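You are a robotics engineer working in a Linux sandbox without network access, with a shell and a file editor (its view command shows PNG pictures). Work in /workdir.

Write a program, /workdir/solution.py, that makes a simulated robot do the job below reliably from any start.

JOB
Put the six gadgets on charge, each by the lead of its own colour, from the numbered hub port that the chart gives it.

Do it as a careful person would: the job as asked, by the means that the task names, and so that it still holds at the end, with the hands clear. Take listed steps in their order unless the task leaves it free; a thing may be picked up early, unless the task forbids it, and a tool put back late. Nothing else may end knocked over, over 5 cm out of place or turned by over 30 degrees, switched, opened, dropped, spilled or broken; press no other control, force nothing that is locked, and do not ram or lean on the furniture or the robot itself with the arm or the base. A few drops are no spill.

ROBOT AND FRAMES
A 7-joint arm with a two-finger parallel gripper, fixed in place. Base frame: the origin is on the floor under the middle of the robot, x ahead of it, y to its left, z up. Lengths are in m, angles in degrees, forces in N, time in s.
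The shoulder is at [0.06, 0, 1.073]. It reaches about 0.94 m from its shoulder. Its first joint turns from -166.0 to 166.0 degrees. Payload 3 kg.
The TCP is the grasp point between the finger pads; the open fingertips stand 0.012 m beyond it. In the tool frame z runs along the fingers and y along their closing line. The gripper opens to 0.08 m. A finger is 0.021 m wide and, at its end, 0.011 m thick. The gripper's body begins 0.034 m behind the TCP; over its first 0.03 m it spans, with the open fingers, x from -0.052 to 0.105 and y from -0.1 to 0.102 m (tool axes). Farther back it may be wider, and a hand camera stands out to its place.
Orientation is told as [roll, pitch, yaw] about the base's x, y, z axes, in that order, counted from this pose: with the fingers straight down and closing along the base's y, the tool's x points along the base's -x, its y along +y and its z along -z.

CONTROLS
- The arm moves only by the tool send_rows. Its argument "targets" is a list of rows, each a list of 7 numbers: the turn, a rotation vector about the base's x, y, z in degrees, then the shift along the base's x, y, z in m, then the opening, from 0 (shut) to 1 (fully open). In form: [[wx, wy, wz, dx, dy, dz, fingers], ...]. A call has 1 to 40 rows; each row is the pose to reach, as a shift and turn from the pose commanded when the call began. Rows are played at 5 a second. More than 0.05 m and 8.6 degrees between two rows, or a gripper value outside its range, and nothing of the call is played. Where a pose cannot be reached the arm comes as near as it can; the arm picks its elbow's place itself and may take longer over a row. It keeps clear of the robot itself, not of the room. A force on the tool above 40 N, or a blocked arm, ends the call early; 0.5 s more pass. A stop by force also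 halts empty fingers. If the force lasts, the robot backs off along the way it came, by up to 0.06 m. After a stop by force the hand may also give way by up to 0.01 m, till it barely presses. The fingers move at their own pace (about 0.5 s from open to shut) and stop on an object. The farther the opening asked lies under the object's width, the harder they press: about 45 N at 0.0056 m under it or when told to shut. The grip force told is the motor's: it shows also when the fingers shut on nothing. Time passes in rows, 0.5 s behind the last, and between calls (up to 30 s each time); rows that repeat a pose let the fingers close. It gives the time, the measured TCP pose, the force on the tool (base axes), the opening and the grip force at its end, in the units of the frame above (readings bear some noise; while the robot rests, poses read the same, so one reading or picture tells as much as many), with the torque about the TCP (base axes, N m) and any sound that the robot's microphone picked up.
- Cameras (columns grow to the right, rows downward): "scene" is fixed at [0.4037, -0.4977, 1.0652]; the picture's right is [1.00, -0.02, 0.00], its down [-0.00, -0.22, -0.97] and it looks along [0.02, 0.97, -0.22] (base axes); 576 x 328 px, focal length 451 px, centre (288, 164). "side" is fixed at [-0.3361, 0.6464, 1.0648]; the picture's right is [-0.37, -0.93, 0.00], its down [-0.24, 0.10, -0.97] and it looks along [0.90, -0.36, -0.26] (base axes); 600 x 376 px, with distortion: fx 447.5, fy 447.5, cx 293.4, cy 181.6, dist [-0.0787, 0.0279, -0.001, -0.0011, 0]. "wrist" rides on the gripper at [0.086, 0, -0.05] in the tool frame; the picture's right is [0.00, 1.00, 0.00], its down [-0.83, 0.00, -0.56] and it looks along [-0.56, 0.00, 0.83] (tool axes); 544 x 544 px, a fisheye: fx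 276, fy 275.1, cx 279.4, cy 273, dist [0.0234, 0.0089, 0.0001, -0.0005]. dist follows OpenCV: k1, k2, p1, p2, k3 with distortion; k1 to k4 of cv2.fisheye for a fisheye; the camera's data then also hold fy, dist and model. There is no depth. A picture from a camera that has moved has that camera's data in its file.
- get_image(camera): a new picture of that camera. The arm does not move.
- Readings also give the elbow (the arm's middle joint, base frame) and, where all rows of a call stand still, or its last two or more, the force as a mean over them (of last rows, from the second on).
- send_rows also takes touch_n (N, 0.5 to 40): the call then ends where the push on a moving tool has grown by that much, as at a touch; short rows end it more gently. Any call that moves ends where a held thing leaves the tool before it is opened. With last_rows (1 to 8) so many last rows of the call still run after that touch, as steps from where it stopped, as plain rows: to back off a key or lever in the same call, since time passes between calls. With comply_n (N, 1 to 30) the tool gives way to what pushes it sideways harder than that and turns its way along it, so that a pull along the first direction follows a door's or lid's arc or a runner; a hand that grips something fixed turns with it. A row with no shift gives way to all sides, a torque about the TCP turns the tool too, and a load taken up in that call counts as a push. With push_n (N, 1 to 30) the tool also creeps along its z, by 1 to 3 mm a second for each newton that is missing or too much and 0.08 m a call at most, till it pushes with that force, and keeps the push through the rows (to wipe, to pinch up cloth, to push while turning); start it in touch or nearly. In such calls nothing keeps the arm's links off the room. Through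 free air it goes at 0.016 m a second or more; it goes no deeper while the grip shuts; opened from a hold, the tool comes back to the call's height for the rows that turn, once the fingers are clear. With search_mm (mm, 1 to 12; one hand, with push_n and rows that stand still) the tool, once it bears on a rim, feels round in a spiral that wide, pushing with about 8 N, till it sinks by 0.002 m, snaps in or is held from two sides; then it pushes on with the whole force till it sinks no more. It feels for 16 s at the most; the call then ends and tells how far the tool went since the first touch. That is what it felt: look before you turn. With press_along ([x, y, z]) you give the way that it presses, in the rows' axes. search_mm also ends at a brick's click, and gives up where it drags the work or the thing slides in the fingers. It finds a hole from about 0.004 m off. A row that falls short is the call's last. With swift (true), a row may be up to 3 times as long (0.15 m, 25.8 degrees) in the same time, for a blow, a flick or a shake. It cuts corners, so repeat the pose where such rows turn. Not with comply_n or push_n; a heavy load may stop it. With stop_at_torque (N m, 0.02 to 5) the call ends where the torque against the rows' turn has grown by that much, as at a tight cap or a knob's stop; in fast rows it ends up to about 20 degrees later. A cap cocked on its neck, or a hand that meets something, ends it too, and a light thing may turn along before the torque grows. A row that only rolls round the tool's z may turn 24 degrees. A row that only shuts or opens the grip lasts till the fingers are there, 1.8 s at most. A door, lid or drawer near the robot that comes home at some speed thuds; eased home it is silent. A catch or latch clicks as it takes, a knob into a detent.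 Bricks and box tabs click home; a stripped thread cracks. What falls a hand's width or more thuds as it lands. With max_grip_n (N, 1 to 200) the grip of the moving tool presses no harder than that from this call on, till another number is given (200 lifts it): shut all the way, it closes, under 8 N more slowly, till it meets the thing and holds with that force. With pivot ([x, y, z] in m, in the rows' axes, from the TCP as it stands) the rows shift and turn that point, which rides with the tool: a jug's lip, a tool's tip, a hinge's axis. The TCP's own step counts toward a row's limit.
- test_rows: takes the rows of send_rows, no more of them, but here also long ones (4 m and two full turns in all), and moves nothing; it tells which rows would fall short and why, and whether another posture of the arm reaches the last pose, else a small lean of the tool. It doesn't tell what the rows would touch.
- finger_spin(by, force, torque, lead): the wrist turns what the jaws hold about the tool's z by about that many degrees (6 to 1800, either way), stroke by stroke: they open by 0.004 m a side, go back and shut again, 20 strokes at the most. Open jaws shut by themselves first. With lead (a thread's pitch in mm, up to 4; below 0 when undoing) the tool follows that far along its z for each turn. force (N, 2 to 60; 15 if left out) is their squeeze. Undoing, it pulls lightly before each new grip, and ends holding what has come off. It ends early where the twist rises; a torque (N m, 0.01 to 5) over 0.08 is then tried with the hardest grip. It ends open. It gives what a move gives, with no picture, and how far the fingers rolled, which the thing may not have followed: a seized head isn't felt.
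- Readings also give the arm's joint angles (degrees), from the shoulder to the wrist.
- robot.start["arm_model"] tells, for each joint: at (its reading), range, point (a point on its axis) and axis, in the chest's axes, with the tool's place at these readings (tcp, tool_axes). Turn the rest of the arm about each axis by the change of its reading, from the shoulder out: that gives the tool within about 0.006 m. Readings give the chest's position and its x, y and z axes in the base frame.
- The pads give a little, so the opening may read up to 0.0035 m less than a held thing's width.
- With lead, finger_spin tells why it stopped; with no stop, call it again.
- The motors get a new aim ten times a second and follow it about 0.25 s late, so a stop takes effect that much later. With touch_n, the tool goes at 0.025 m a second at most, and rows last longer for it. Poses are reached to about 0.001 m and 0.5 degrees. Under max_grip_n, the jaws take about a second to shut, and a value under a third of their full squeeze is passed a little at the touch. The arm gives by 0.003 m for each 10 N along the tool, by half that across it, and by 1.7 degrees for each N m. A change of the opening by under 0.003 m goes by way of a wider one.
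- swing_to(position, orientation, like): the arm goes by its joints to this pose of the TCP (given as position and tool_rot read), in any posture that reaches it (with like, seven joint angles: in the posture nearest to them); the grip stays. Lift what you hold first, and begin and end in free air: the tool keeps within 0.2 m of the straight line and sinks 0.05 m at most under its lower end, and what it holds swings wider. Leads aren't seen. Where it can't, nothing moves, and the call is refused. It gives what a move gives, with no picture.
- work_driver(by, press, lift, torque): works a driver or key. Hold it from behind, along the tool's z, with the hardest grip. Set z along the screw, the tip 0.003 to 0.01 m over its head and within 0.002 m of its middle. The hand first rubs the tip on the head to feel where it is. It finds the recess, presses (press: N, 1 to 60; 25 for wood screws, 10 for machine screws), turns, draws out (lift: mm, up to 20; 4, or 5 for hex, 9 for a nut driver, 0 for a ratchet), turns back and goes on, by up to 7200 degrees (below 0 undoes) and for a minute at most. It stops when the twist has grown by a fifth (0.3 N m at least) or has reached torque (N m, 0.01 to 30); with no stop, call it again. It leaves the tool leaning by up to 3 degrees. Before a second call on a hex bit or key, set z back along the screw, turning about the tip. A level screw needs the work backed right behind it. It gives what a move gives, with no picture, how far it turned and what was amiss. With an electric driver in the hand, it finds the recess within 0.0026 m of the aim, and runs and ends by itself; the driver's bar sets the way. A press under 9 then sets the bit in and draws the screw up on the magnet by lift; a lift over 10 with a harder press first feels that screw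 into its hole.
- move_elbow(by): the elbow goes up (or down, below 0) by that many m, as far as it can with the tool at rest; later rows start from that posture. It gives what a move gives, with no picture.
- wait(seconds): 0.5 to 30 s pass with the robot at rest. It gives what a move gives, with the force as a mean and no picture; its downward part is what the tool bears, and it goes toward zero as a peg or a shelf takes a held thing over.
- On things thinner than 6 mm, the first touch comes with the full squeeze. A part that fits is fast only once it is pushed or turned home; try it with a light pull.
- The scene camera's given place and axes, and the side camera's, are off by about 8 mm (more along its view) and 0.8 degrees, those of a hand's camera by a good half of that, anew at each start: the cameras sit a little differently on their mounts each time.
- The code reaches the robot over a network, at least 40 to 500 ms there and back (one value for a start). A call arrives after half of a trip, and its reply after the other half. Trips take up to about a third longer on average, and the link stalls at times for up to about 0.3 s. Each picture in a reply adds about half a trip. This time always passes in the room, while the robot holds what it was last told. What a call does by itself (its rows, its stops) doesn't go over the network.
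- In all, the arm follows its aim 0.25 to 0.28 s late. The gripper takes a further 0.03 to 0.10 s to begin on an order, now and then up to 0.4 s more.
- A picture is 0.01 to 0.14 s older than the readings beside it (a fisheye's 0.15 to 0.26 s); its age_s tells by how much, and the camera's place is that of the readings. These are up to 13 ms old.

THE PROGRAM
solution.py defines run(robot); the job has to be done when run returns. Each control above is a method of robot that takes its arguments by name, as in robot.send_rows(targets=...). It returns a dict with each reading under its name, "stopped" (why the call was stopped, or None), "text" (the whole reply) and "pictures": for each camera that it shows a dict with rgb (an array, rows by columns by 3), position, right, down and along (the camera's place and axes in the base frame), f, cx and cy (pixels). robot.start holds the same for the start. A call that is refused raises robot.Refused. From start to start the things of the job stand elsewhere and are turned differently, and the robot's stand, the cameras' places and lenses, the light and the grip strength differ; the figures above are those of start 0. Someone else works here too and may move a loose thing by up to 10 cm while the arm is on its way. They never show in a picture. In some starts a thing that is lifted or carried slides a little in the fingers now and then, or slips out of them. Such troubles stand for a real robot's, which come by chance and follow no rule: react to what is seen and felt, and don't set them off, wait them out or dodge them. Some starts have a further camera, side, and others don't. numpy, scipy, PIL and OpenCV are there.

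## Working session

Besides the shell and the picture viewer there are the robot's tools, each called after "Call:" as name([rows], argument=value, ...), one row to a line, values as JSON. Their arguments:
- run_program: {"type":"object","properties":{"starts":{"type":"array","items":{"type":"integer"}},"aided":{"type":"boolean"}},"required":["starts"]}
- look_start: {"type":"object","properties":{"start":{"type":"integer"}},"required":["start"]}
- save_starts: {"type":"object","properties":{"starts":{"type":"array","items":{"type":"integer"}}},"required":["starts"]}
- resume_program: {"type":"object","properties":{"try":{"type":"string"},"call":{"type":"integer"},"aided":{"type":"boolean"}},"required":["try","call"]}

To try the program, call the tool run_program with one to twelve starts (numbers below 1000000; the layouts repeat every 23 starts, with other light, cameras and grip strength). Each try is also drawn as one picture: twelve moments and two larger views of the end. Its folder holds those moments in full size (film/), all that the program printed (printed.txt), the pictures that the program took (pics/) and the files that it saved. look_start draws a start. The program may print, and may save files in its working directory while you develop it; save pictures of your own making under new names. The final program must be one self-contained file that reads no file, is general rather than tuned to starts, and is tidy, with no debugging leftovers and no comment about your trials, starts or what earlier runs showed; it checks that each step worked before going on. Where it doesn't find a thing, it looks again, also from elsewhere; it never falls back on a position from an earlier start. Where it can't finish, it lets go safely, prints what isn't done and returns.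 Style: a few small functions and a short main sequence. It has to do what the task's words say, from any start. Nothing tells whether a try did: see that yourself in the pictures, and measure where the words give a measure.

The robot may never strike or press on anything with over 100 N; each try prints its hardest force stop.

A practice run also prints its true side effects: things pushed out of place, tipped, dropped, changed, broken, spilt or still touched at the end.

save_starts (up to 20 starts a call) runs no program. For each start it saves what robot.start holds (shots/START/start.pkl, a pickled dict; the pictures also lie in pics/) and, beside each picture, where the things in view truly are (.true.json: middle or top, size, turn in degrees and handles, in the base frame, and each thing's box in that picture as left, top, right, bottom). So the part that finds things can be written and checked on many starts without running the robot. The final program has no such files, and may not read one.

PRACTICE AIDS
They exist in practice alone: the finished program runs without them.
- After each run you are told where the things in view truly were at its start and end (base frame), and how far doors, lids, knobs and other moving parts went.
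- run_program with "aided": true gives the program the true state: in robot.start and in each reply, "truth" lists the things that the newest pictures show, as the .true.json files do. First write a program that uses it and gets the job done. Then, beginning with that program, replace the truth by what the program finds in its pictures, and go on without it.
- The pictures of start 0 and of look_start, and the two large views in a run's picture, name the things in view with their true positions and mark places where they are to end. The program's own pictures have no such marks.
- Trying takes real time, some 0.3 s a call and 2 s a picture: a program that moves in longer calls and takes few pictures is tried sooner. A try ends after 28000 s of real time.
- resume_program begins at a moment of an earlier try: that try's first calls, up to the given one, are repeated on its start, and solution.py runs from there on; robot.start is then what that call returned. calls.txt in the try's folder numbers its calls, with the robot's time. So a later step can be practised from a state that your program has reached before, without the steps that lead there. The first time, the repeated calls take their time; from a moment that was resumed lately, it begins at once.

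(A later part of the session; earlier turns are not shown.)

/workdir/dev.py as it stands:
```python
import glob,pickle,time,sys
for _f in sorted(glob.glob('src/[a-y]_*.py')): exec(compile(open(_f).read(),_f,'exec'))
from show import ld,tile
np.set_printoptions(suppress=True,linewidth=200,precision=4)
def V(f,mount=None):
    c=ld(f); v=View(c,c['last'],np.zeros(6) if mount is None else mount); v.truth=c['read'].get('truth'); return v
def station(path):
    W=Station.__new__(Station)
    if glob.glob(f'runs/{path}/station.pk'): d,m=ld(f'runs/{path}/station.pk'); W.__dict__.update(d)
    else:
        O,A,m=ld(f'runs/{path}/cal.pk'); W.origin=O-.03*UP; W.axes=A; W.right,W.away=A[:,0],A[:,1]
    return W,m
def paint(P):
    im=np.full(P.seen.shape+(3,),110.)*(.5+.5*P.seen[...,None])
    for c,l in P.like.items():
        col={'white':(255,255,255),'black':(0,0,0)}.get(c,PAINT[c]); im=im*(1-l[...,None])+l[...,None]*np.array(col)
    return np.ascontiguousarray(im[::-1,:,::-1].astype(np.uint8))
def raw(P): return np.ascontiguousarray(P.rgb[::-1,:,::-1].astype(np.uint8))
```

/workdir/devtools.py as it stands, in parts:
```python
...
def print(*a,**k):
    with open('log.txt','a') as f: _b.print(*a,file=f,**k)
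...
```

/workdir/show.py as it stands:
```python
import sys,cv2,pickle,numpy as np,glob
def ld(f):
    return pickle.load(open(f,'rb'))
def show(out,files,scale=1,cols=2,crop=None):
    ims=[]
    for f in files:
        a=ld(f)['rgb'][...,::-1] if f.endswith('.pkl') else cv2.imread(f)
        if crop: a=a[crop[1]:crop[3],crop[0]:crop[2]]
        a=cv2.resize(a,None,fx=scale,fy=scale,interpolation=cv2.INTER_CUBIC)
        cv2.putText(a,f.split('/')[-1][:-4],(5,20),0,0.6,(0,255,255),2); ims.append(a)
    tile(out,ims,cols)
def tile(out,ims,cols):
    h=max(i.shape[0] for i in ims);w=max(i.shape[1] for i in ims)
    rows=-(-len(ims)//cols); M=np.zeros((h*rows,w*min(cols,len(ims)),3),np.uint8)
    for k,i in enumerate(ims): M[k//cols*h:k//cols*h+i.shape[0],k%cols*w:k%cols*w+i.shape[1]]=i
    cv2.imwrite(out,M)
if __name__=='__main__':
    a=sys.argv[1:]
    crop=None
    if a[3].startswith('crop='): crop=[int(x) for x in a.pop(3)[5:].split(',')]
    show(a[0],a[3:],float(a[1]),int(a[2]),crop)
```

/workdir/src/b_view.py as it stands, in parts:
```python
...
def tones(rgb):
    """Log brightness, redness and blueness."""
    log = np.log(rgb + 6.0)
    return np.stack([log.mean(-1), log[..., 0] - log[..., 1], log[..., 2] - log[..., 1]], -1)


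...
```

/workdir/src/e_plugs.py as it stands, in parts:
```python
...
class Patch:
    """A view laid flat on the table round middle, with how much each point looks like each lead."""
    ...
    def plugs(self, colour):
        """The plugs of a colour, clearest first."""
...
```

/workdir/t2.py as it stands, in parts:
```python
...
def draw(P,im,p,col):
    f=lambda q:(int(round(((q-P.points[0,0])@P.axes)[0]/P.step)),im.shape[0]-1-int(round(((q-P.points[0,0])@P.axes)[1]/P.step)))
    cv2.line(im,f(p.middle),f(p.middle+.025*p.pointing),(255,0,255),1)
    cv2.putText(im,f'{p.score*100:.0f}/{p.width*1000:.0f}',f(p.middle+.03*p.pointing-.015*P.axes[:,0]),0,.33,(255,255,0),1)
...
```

```bash
cd /workdir && for s in 0 3 6 20 21 22; do echo == $s; grep -v refine runs/014_start$s/log.txt | cut -c1-200; done
```

```text
== 0
dz 0.0004738008150650952
  took green lean 45 # 31 touch h 16.7 h 16.8 w 0.0147 q [ 56.  44. -36. 123. 150.  32.  45.]
  roll -1 29 [  71.   34.  -27.  115.  144.   15. -133.]
  above hub plug [30. -1. 54.] yaw -2 tilt 1 z [38. 71.] [30.  0. 30.]
  touch [  1.  -12.9  25.6] None
  search # 44 6.7 s [ -0.9 -12.3  16.2] snap stopped in row 3: it sank and bears again, or is h [-0.5, 0.1, 1.7] hub plug [29. -0. 37.] yaw -1 tilt 2 z [21. 54.]
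 free # 53 [ 128. -167.    4.] dir -159 w 0.011 0.79 | gadget plug [ 128. -171.    6.] yaw 25 tilt 81 z [-1. 14.]
  took green lean 0 # 60 touch h 16.3 h 16.7 w 0.0116 q [ 38.  29.  -8. 136.  14.  15. -51.]
  taut at 0.35 [1.6, -0.1, -0.8] True
 free # 71 [  26. -262.    4.] dir -209 w 0.011 0.79 | gadget plug [  23. -266.    4.] yaw -30 tilt 90 z [0. 8.]
  took green lean 0 # 79 touch h 12.9 h 13.0 w 0.0114 q [ 46.  21.  -4. 157.  21.   3.   8.]
  taut at 0.354 [1.1, 0.8, 0.3] True
Traceback (most recent call last):
  File "solution.py", line 766, in run
    try: run2(robot)
         ~~~~^^^^^^^
  File "solution.py", line 776, in run2
    restage(arm,W,col,find_free(arm,W,col),a)
                      ~~~~~~~~~^^^^^^^^^^^
  File "solution.py", line 754, in find_free
    P=overview(arm,W,pu,.22); p=P.plugs(col)[0]; print(' free #',arm.robot.calls,(W.local(p.middle)*1000).round(),'dir',round(azimuth(p.pointing@W.axes)-90),'w',p.width,round(p.score,2),'|',tstr(tru(a
                                ~~~~~~~~~~~~^^^
IndexError: list index out of range

== 3
dz 0.00035750173885173986
  took white lean 45 # 32 touch h 18.0 h 18.0 w 0.0147 q [ 80.  50. -39. 115. 151.  26.  56.]
    REFUSED # 35 swing_to it found no way there; nothing moved [ 58. -11. -13. 138. 115.  -4.  61.] [ 43. -14.  -8. 144.  83.   5.  29.]
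  roll -1 18 [  29.   42.   -4.   98.  103.   15. -115.]
  above hub plug [150.  -2.  54.] yaw 0 tilt 2 z [37. 70.] [150.  -0.  30.]
  touch [  0.7 -13.5  25.1] None
  search # 46 3.4 s [  1.2 -14.   17.7] snap stopped in row 3: it sank and bears again, or is h [0.6, -0.2, -1.5] hub plug [151.  -1.  38.] yaw 0 tilt 2 z [22. 55.]
 free # 53 [ 187. -123.    4.] dir -189 w 0.012 0.83 | gadget plug [ 186. -127.    4.] yaw -10 tilt 90 z [0. 8.]
  took white lean 0 # 60 touch h 12.2 h 12.3 w 0.0118 q [ 24.  45.  -8. 104.  10.  32. -24.]
  taut at 0.343 [0.4, 2.5, -1.2] True
 free # 71 [ 144. -248.    4.] dir -175 w 0.01 0.78 | gadget plug [ 145. -251.    8.] yaw 2 tilt 89 z [ 0. 16.]
ent call last):
  File "solution.py", line 766, in run
    try: run2(robot)
         ~~~~^^^^^^^
  File "solution.py", line 776, in run2
    restage(arm,W,col,find_free(arm,W,col),a)
    ~~~~~~~^^^^^^^^^^^^^^^^^^^^^^^^^^^^^^^^^^
  File "solution.py", line 758, in restage
    take(arm,W,col,plug,0,.015); h=arm.place[2]
    ~~~~^^^^^^^^^^^^^^^^^^^^^^^
  File "solution.py", line 724, in take
ValueError: min() iterable argument is empty

== 6
dz -6.602163342139811e-05
  took blue lean 45 # 35 touch h 16.5 h 16.4 w 0.0146 q [  60.   63.    7.   75. -112.    6.  -72.]
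  roll 1 21 [  31.   49.   29.   95. -113.   21.  102.]
  above hub plug [-150.   -1.   51.] yaw -0 tilt 1 z [35. 68.] [-150.    0.   30.]
  touch [  0.2 -12.1  26.3] None
  search # 47 5.0 s [  0.3 -13.   19.1] snap stopped in row 3: it sank and bears again, or is h [-0.5, 0.0, -0.1] hub plug [-149.   -0.   38.] yaw -0 tilt 4 z [21. 55.]
 free # 53 [-196. -144.    4.] dir -163 w 0.011 0.81 | gadget plug [-194. -148.    6.] yaw 17 tilt 90 z [ 0. 11.]
  took blue lean 0 # 62 touch h 16.7 h 16.6 w 0.0115 q [  28.   52.   40.  105.  -50.   42. -146.]
  taut at 0.355 [1.1, 0.9, -0.7] True
 free # 75 [-149. -241.    4.] dir -171 w 0.012 0.82 | gadget plug [-146. -244.    6.] yaw 9 tilt 85 z [-1. 13.]
  took blue lean 0 # 82 touch h 13.5 h 13.5 w 0.0127 q [ 58.  32.   5. 130.  -8.  19.  16.]
  taut at 0.351 [0.8, 0.6, 0.6] True
 free # 93 [ -59. -245.    4.] dir -131 w 0.012 0.74 | gadget plug [ -57. -247.    8.] yaw 48 tilt 89 z [ 3. 12.]
  took blue lean 0 # 100 touch h 15.8 h 15.7 w 0.0114 q [ 52.  29.   3. 135.  -5.  16. -33.]
  taut at 0.349 [1.3, 0.5, 0.8] True
 free # 111 [-236. -252.    4.] dir -183 w 0.011 0.75 | gadget plug [-236. -255.    4.] yaw -3 tilt 90 z [0. 8.]
  took blue lean 0 # 118 touch h 12.5 h 12.6 w 0.0119 q [ 72.  34.   2. 124.  -3.  21.  33.]
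  taut at 0.351 [0.2, 0.8, -0.6] True
 free # 129 [-149. -250.    4.] dir -165 w 0.012 0.83 | gadget plug [-147. -253.    6.] yaw 13 tilt 85 z [-1. 12.]
  took blue lean 45 # 136 touch h 16.8 h 16.2 w 0.0116 q [58. 51.  7. 91. -0. 84.  7.]
over # 139 t 237.6 [0.4843, 0.6859, 0.9423] [-0.2, -44.9, 45.0] F [0.7, -0.1, -0.1] w 0.0116 q [ 75.  44. -21.  93.  -7.   1.  28.] 
  above gadget plug [-158.   62.  176.] yaw -0 tilt 5 z [160. 191.] [-157.2   64.6  152.5]
  touch [ -0.3 -11.6  24.4] None
  search # 144 7.9 s [  0.6 -12.4  18.6] snap stopped in row 3: it sank and bears again, or is h [0.2, -0.6, 1.4] gadget plug [-157.   64.  162.] yaw -0 tilt 6 z [147. 177.]
== 20
dz 0.0002690978213384376
  took red lean 45 # 30 touch h 18.4 h 18.5 w 0.0147 q [ 30.  35. -10. 124. 128.  33.  29.]
  roll -1 26 [  62.   33.  -21.  114.  142.   15. -135.]
  above hub plug [-89.  -1.  55.] yaw 0 tilt 2 z [39. 72.] [-90.  -0.  30.]
  touch [ -0.7 -14.9  24.4] None
  search # 42 5.2 s [  1.  -15.   15.9] snap stopped in row 3: it sank and bears again, or is h [0.0, -0.9, -0.3] hub plug [-89.  -1.  38.] yaw 0 tilt 1 z [22. 55.]
 free # 51 [   2. -144.    4.] dir -165 w 0.008 0.77 | gadget plug [   3. -149.    7.] yaw -73 tilt 82 z [-1. 16.]
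  took red lean 0 # 58 touch h 15.5 h 15.7 w 0.0116 q [ 33.  32.  -6. 130.  10.  19. -41.]
  taut at 0.36 [0.8, 0.8, 0.5] True
 free # 69 [ -91. -241.    4.] dir -179 w 0.012 0.8 | gadget plug [ -90. -246.    5.] yaw 2 tilt 86 z [0. 9.]
  took red lean 0 # 77 touch h 15.7 h 15.9 w 0.0119 q [ 49.  22. -10. 152.  27.   7. -33.]
  taut at 0.348 [0.3, 1.3, 0.0] True
 free # 88 [  -4. -250.    4.] dir -165 w 0.012 0.81 | gadget plug [  -4. -253.   10.] yaw 14 tilt 90 z [ 3. 17.]
  took red lean 0 # 95 touch h 15.8 h 15.9 w 0.0136 q [ 26.  23.  -2. 149.   7.   8. -42.]
  taut at 0.346 [1.2, 0.3, -0.7] True
Traceback (most recent call last):
  File "solution.py", line 766, in run
    try: run2(robot)
         ~~~~^^^^^^^
  File "solution.py", line 776, in run2
    restage(arm,W,col,find_free(arm,W,col),a)
                      ~~~~~~~~~^^^^^^^^^^^
  File "solution.py", line 754, in find_free
    P=overview(arm,W,pu,.22); p=P.plugs(col)[0]; print(' free #',arm.robot.calls,(W.local(p.middle)*1000).round(),'dir',round(azimuth(p.pointing@W.axes)-90),'w',p.width,round(p.score,2),'|',tstr(tru(a
                                ~~~~~~~~~~~~^^^
IndexError: list index out of range

== 21
dz 0.00030851607311987994
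  took yellow lean 45 # 35 touch h 16.1 h 16.4 w 0.0152 q [  28.   45.   24.  112. -144.   26.  -43.]
  roll 1 20 [  61.   46.  -15.   93.  124.    5. -113.]
  above hub plug [-30.  -2.  52.] yaw 3 tilt 2 z [35. 68.] [-30.  -0.  30.]
  touch [ -0.1 -12.4  24.9] None
  search # 47 9.4 s [  0.3 -13.5  18.2] snap stopped in row 3: it sank and bears again, or is h [0.1, 0.4, -2.8] hub plug [-30.  -1.  38.] yaw 1 tilt 2 z [21. 54.]
 free # 55 [ -81. -130.    4.] dir -167 w 0.012 0.85 | gadget plug [ -78. -136.    7.] yaw 9 tilt 78 z [-1. 16.]
  took yellow lean 0 # 64 touch h 12.2 h 12.2 w 0.0133 q [  32.   40.   13.  114.  -18.   28. -178.]
  taut at 0.36 [0.4, 0.2, 0.0] True
 free # 77 [ -31. -239.    4.] dir -151 w 0.012 0.85 | gadget plug [ -28. -243.    9.] yaw 29 tilt 91 z [ 3. 15.]
  took yellow lean 0 # 84 touch h 13.0 h 13.0 w 0.0129 q [ 39.  30.   2. 134.  -2.  16. -32.]
  taut at 0.347 [1.0, 1.4, -0.6] True
 free # 95 [  65. -247.    4.] dir -143 w 0.012 0.75 | gadget plug [  68. -251.    4.] yaw 36 tilt 90 z [0. 8.]
  took yellow lean 0 # 102 touch h 15.8 h 16.0 w 0.0118 q [ 29.  30.   0. 134.  -2.  17. -48.]
  taut at 0.352 [0.9, 1.0, 0.8] True
 free # 113 [-118. -250.    4.] dir -183 w 0.011 0.82 | gadget plug [-117. -255.    4.] yaw -2 tilt 90 z [0. 9.]
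  took yellow lean 0 # 120 touch h 13.2 h 13.2 w 0.0118 q [ 49.  29.   1. 137.  -1.  15.   9.]
  taut at 0.354 [0.5, 0.5, -0.5] True
 free # 131 [ -31. -246.    4.] dir -147 w 0.012 0.84 | gadget plug [ -27. -249.    9.] yaw 34 tilt 88 z [ 2. 16.]
  took yellow lean 45 # 138 touch h 16.3 h 16.4 w 0.0138 q [ 46.  44.   2. 104. -23.  75. -15.]
over # 141 t 229.9 [0.704, 0.4667, 0.8983] [0.2, -45.0, 44.7] F [0.3, -0.4, -0.5] w 0.0138 q [ 22.  47.  15.  96.  -4.  -5. -12.] 
  above gadget plug [ 52.  60. 128.] yaw -27 tilt 1 z [113. 143.] [ 52.6  64.4 108.4]
  touch [ -1.2 -12.2  25. ] None
  search # 146 17.2 s [ -1.  -12.7  24.1] None  [2.4, -0.6, 8.0] gadget plug [ 52.  61. 123.] yaw -24 tilt 7 z [107. 138.]
== 22
dz -0.000263252764741595
  took red lean 45 # 32 touch h 17.0 h 17.0 w 0.0147 q [ -5.  35. -16. 127. 139.  32.  28.]
  roll -1 31 [  22.   32.  -26.  118.  143.   16. -135.]
  above hub plug [-92.  -2.  52.] yaw -0 tilt 2 z [36. 69.] [-90.   0.  30.]
  touch [  0.  -13.   24.5] None
  search # 44 8.2 s [ -0.8 -15.6  18.7] None stopped in row 3: it sank and bears again, or is h [0.2, 0.7, -0.8] hub plug [-91.  -2.  39.] yaw 1 tilt 5 z [22. 56.]
Traceback (most recent call last):
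  File "solution.py", line 766, in run
    try: run2(robot)
         ~~~~^^^^^^^
  File "solution.py", line 774, in run2
    hub_end(arm,W,col)
    ~~~~~~~^^^^^^^^^^^
  File "solution.py", line 750, in hub_end
    if not insert(arm,W,port,off,.0265,'hub plug'): raise Trouble('no snap')
                                                    ^^^^^^^^^^^^^^^^^^^^^^^^
<run_path>.Trouble: no snap
```

```bash
cd /workdir && ls runs/014_start6/*.pkl | xargs -n1 basename | tr '\n' ' '; python3 show.py v/a.png 0.72 5 $(ls runs/014_start6/*_ov.pkl | tail -5) $(ls runs/014_start21/*_ov.pkl | tail -5) $(ls runs/014_start20/*_ov.pkl | tail -4) runs/014_start6/*_end.pkl runs/014_start0/*_ov.pkl
```

```text
000.pkl 001.pkl 002.pkl 003.pkl 004.pkl 005.pkl 006.pkl 007_ov.pkl 008_pre.pkl 009_laid.pkl 010_above.pkl 011_ov.pkl 012_pre.pkl 013_taut.pkl 014_staged.pkl 015_ov.pkl 016_pre.pkl 017_taut.pkl 018_staged.pkl 019_ov.pkl 020_pre.pkl 021_taut.pkl 022_staged.pkl 023_ov.pkl 024_pre.pkl 025_taut.pkl 026_staged.pkl 027_ov.pkl 028_pre.pkl 029_over.pkl 030_above.pkl 031_end.pkl 032_end.pkl 
```

View /workdir/v/a.png

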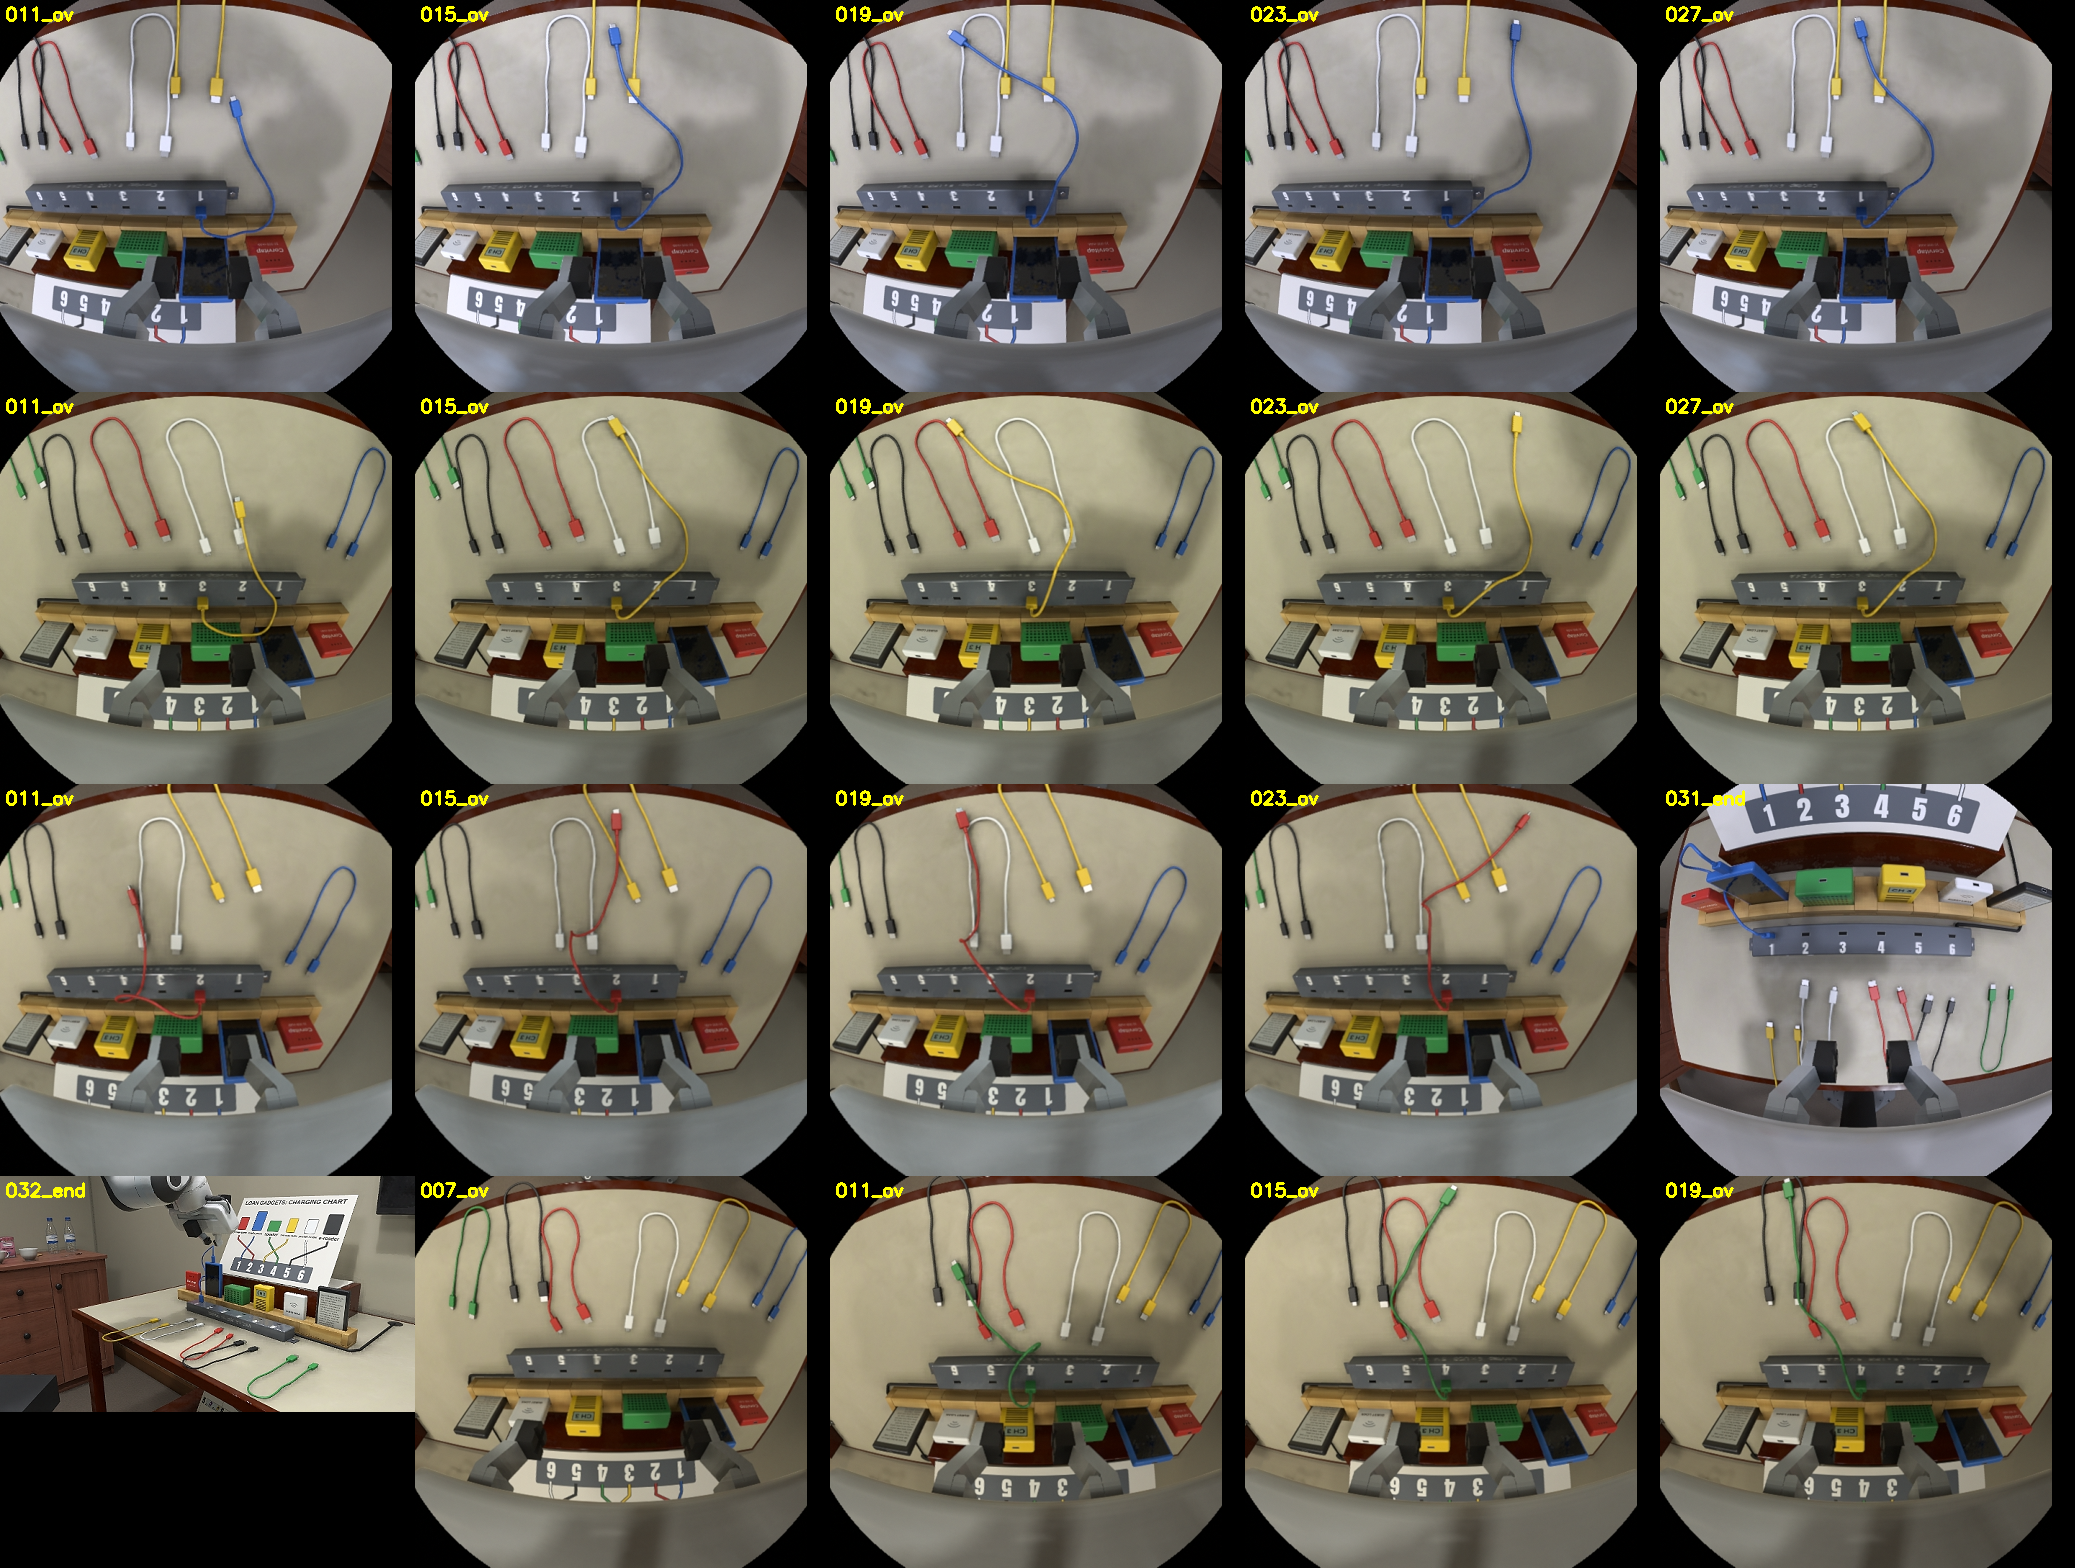

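```bash
cd /workdir && ls runs/014_start3/*.pkl | tail -2; cat > t1.py <<'EOF'
exec(open('t2.py').read().split("if __name__")[0])
ims=[]
for run,f,c,at in [('014_start3','016_pre','white',(.144,-.248)),('014_start3','012_pre','white',(.187,-.123)),('014_start3','008_pre','white',(-.028,-.073)),('009_start6','001_c','white',(-.05,-.08)),('009_start6','009_c','white',(-.07,-.08))]:
    W,m=station(run); v=V(f'runs/{run}/{f}.pkl',m); P=Patch(v,W,W.at(*at,0),(.06,.06),.0005); im=paint(P)
    for p in P.plugs(c): draw(P,im,p,c)
    t=tones(P.rgb); t-=np.median(t,(0,1)); q=np.clip((t[...,2]-t[...,1])*500+100,0,255).astype(np.uint8)[::-1]
    print(f,P.rgb[120,120],np.median(P.rgb,(0,1)))
    ims+=[cv2.resize(v.rgb[...,::-1].astype(np.uint8),(300,300)),raw(P),im,np.dstack([q]*3)]
tile('v/a.png',ims,4)
EOF
python3 t1.py; python3 show.py v/b.png 0.9 3 runs/014_start6/{029_over,030_above}.pkl runs/014_start21/{029_over,030_above,013_taut}.pkl runs/014_start22/010_above.pkl
```

```text
runs/014_start3/015_ov.pkl
runs/014_start3/016_pre.pkl
016_pre [131.6172 126.7422 104.6172] [105.0078  97.1875  71.4082]
012_pre [221.75   216.4062 186.625 ] [142.625  134.3145  98.2832]
008_pre [117.1777 112.4902  92.459 ] [94.9082 93.9688 76.1201]
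001_c [176.5957 173.5957 169.5957] [166.1875 163.3125 160.4688]
009_c [196.5625 193.25   187.4688] [184.125  180.4785 176.4316]
```

View /workdir/v/a.png

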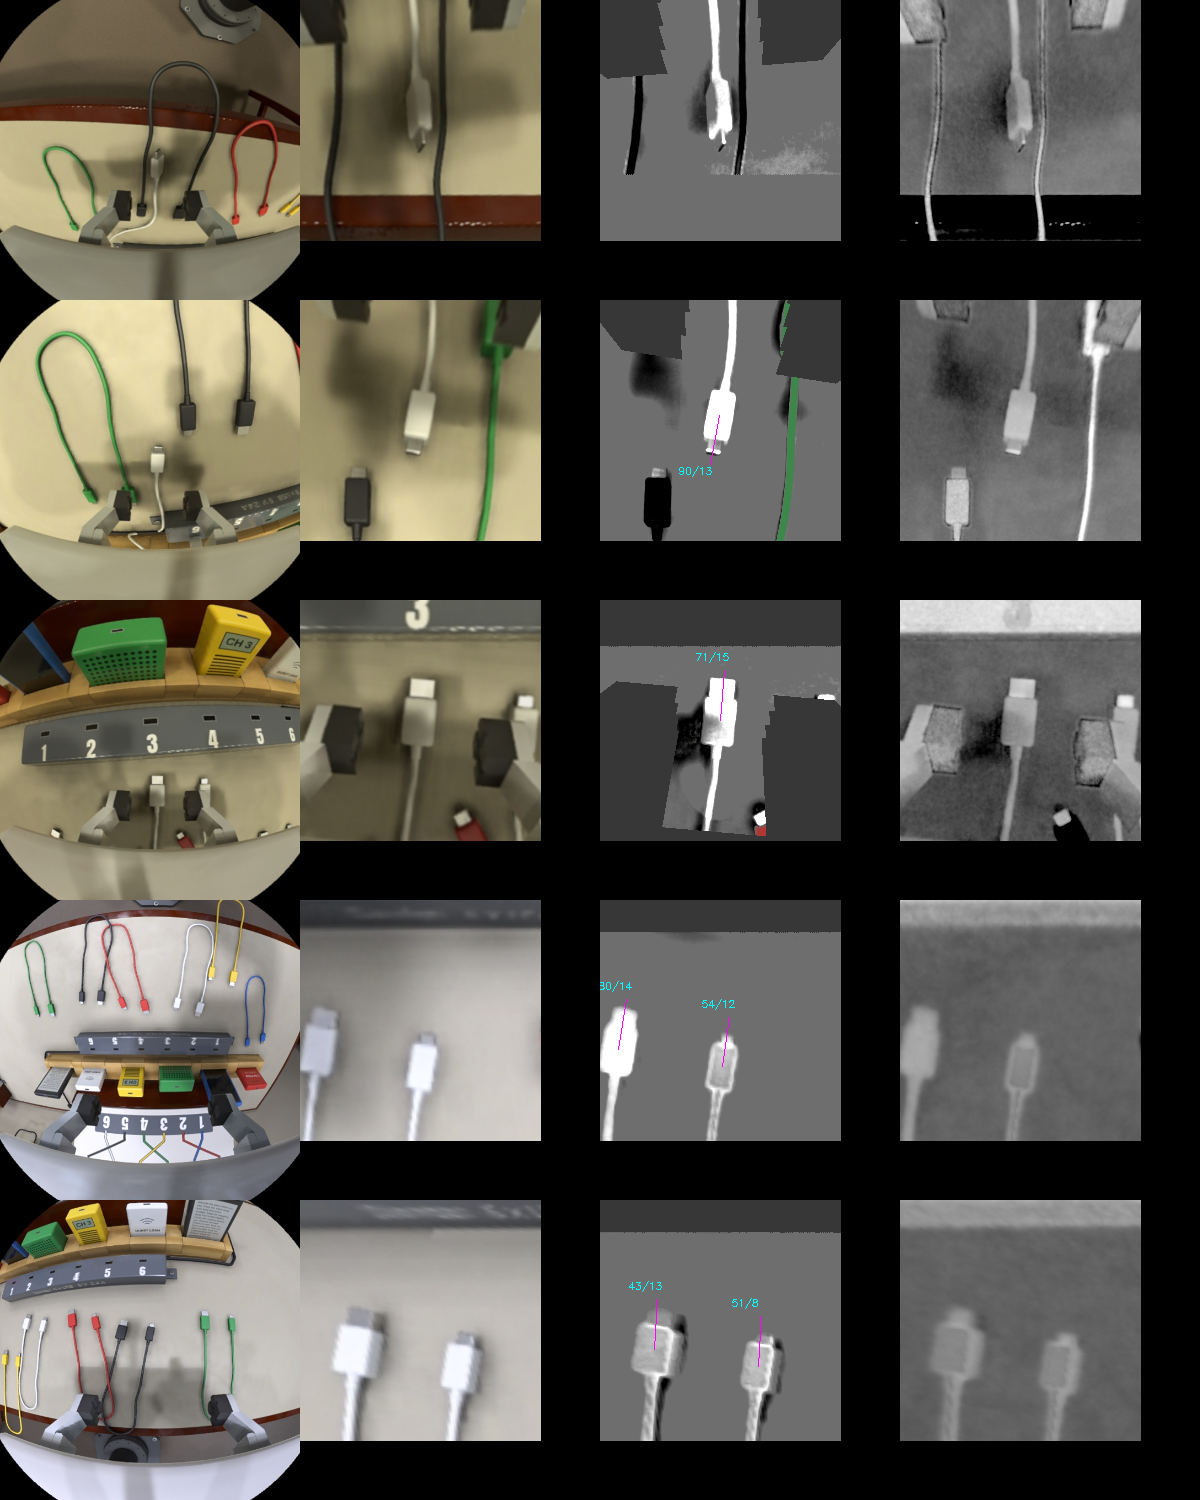

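View /workdir/v/b.png

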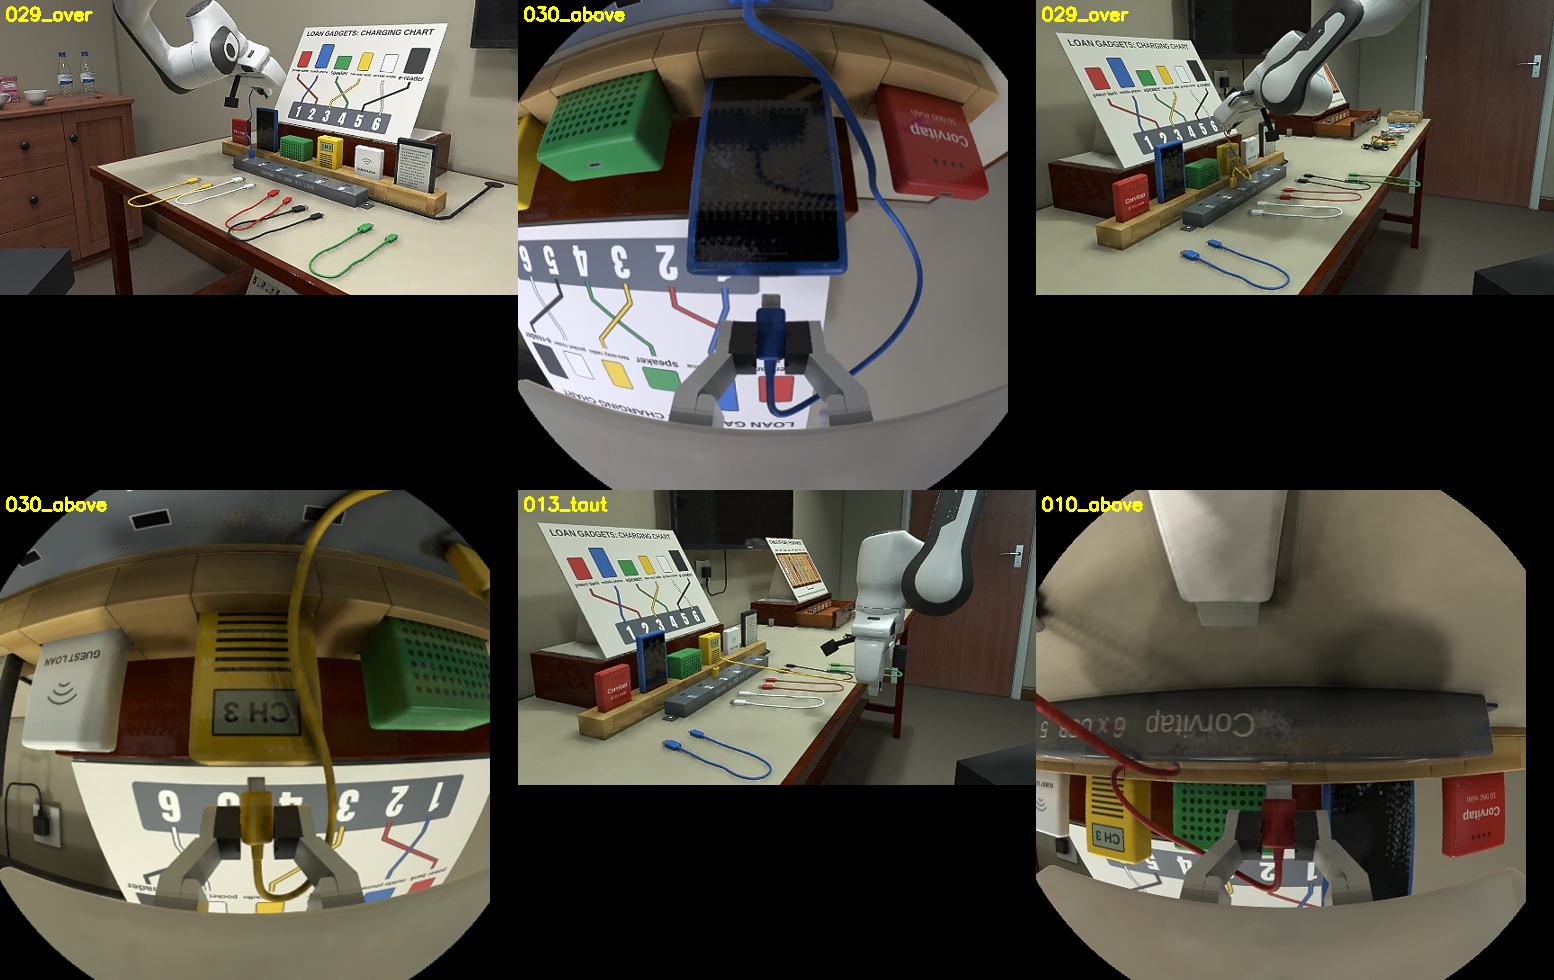

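```bash
cd /workdir && ls && cat mk.sh && cat src/a_geo.py src/b_view.py
```

```text
dev.py
devtools.py
exp.py
lib.py
m2.py
mk.sh
mont.py
pics
runs
shots
show.py
solution.py
src
start0
t1.py
t2.py
v
#!/bin/bash
cat src/[a-y]_*.py devtools.py $1 > solution.py
"""Puts six gadgets on charge: each lead goes from the hub port on the chart to its gadget."""
import functools
import time

import cv2
import numpy as np
from numpy.lib.stride_tricks import sliding_window_view
from scipy import ndimage
from scipy.linalg import block_diag
from scipy.optimize import least_squares, linear_sum_assignment
from scipy.spatial.transform import Rotation

UP = np.array([0.0, 0.0, 1.0])
DOWN_TOOL = np.diag([-1.0, 1.0, -1.0])
SHOULDER = np.array([0.06, 0.0, 1.073])
PAINT = {"red": (175, 55, 52), "yellow": (225, 190, 55), "green": (62, 135, 75),
         "blue": (55, 97, 175), "white": (216, 216, 212), "black": (58, 58, 58)}
TABLE_PAINT = (200, 193, 165)
TABLE_FRONT = -0.275
HUB_HEIGHT = 0.030
PORT_PITCH = 0.060
PORT_SIZE = (0.013, 0.0055)
SOCKET_SIZE = (0.009, 0.004)
HAND = np.array([(x, y, z) for x, half, z in [
    (-8, 22, 12), (8, 22, 12), (-10, 35, -12), (10, 35, -12), (-17, 100, -36), (17, 100, -36), (-30, 100, -65),
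    (30, 100, -65), (-53, 35, -46), (-53, 35, -82), (94, 16, -50), (109, 16, -69), (-45, 30, -120), (-45, 30, -160),
    (-50, 30, -200), (-50, 30, -240), (-50, 30, -280), (0, 50, -200)] for y in np.linspace(-half, half, 9)]) / 1000
DEBUG = {}


class Trouble(Exception):
    """A step did not work."""


# ---------------------------------------------------------------- geometry

def unit(vector):
    vector = np.asarray(vector, float)
    return vector / np.linalg.norm(vector, axis=-1, keepdims=True)


def turn(axis, degrees):
    return Rotation.from_rotvec(unit(axis) * np.radians(degrees)).as_matrix()


def matrix(rotvec):
    return Rotation.from_rotvec(rotvec).as_matrix()


def rotvec(rotation):
    return Rotation.from_matrix(rotation).as_rotvec()


def heading(degrees):
    return np.array([np.cos(np.radians(degrees)), np.sin(np.radians(degrees)), 0.0])


def azimuth(vector):
    return np.degrees(np.arctan2(vector[1], vector[0]))


def grid(origin, axes, xs, ys):
    """Points of a plane, rows along ys and columns along xs."""
    return origin + xs[None, :, None] * axes[:, 0] + ys[:, None, None] * axes[:, 1]


def span(half, step):
    count = int(round(half / step))
    return np.arange(-count, count + 1) * step


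def between(start, end, count):
    """Evenly spaced poses after start, up to end."""
    spin = rotvec(end[1] @ start[1].T)
    return [(start[0] + (end[0] - start[0]) * part, matrix(spin * part) @ start[1])
            for part in np.arange(1, count + 1) / count]


def tool_pose(reading):
    rotation = Rotation.from_euler("xyz", reading["tool_rot"], degrees=True).as_matrix()
    return np.array(reading["position"], float), rotation @ DOWN_TOOL


# ---------------------------------------------------------------- pictures

class View:
    """A picture of the wrist camera; mount is its shared correction (shift, rotation vector)."""

    def __init__(self, picture, reading, mount):
        self.rgb = np.asarray(picture["rgb"], np.float32)
        self.light = self.rgb.mean(-1)
        self.place = np.array(picture["position"], float)
        self.axes = np.array([picture["right"], picture["down"], picture["along"]], float).T
        self.focal = np.array([picture["f"], picture.get("fy", picture["f"])])
        self.centre = np.array([picture["cx"], picture["cy"]])
        self.dist = picture["dist"]
        self.tcp, self.tool = tool_pose(reading)
        self.opening = reading["grip_width"]
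        self.mount = mount

    def eye(self):
        return self.place + self.axes @ self.mount[:3]

    def pixels(self, points):
        local = (points - self.eye()) @ (self.axes @ matrix(self.mount[3:]))
        radius = np.hypot(local[..., 0], local[..., 1]) + 1e-12
        angle = np.arctan2(radius, local[..., 2])
        bent = angle * np.polyval([*self.dist[3::-1], 1.0], angle ** 2)
        return self.centre + self.focal * local[..., :2] * (bent / radius)[..., None]

    def sample(self, points, image=None):
        """The picture's values (or those of an image made from it) at a 2D array of points."""
        at = self.pixels(points).astype(np.float32)
        return cv2.remap(self.rgb if image is None else image, at[..., 0], at[..., 1],
                         cv2.INTER_LINEAR, borderMode=cv2.BORDER_REPLICATE)

    def shows(self, points):
        """Which points lie in the picture and are not hidden by the hand."""
        at = self.pixels(points) - self.centre
        seen = (np.abs(at).max(-1) < 258) & (np.linalg.norm(at, axis=-1) < 305)
        eye = (self.eye() - self.tcp) @ self.tool
        ray = (points - self.tcp) @ self.tool - eye
        for face in (0.012, 0.004, -0.004, -0.012):
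            part = (face - eye[0]) / np.minimum(ray[..., 0], -1e-9)
            y, z = np.abs(eye[1] + part * ray[..., 1]), eye[2] + part * ray[..., 2]
            finger = (z < 0.016) & (y > self.opening / 2 - 0.004) & (y < self.opening / 2 + 0.026 - 0.6 * z)
            seen &= ~((part < 1) & (finger | (z < -0.030)))
        return seen


def tones(rgb):
    """Log brightness, redness and blueness."""
    log = np.log(rgb + 6.0)
    return np.stack([log.mean(-1), log[..., 0] - log[..., 1], log[..., 2] - log[..., 1]], -1)


def peak(score):
    """The highest point of a 2D score as fractional (row, column), and its value."""
    top = np.array(np.unravel_index(np.argmax(score), score.shape))
    at = top.astype(float)
    for axis, step in enumerate(np.eye(2, dtype=int)):
        if 0 < top[axis] < score.shape[axis] - 1:
            before, middle, after = (score[tuple(top + k * step)] for k in (-1, 0, 1))
            at[axis] += 0.5 * (before - after) / min(before - 2 * middle + after, -1e-9)
    return at, score[tuple(top)]
```

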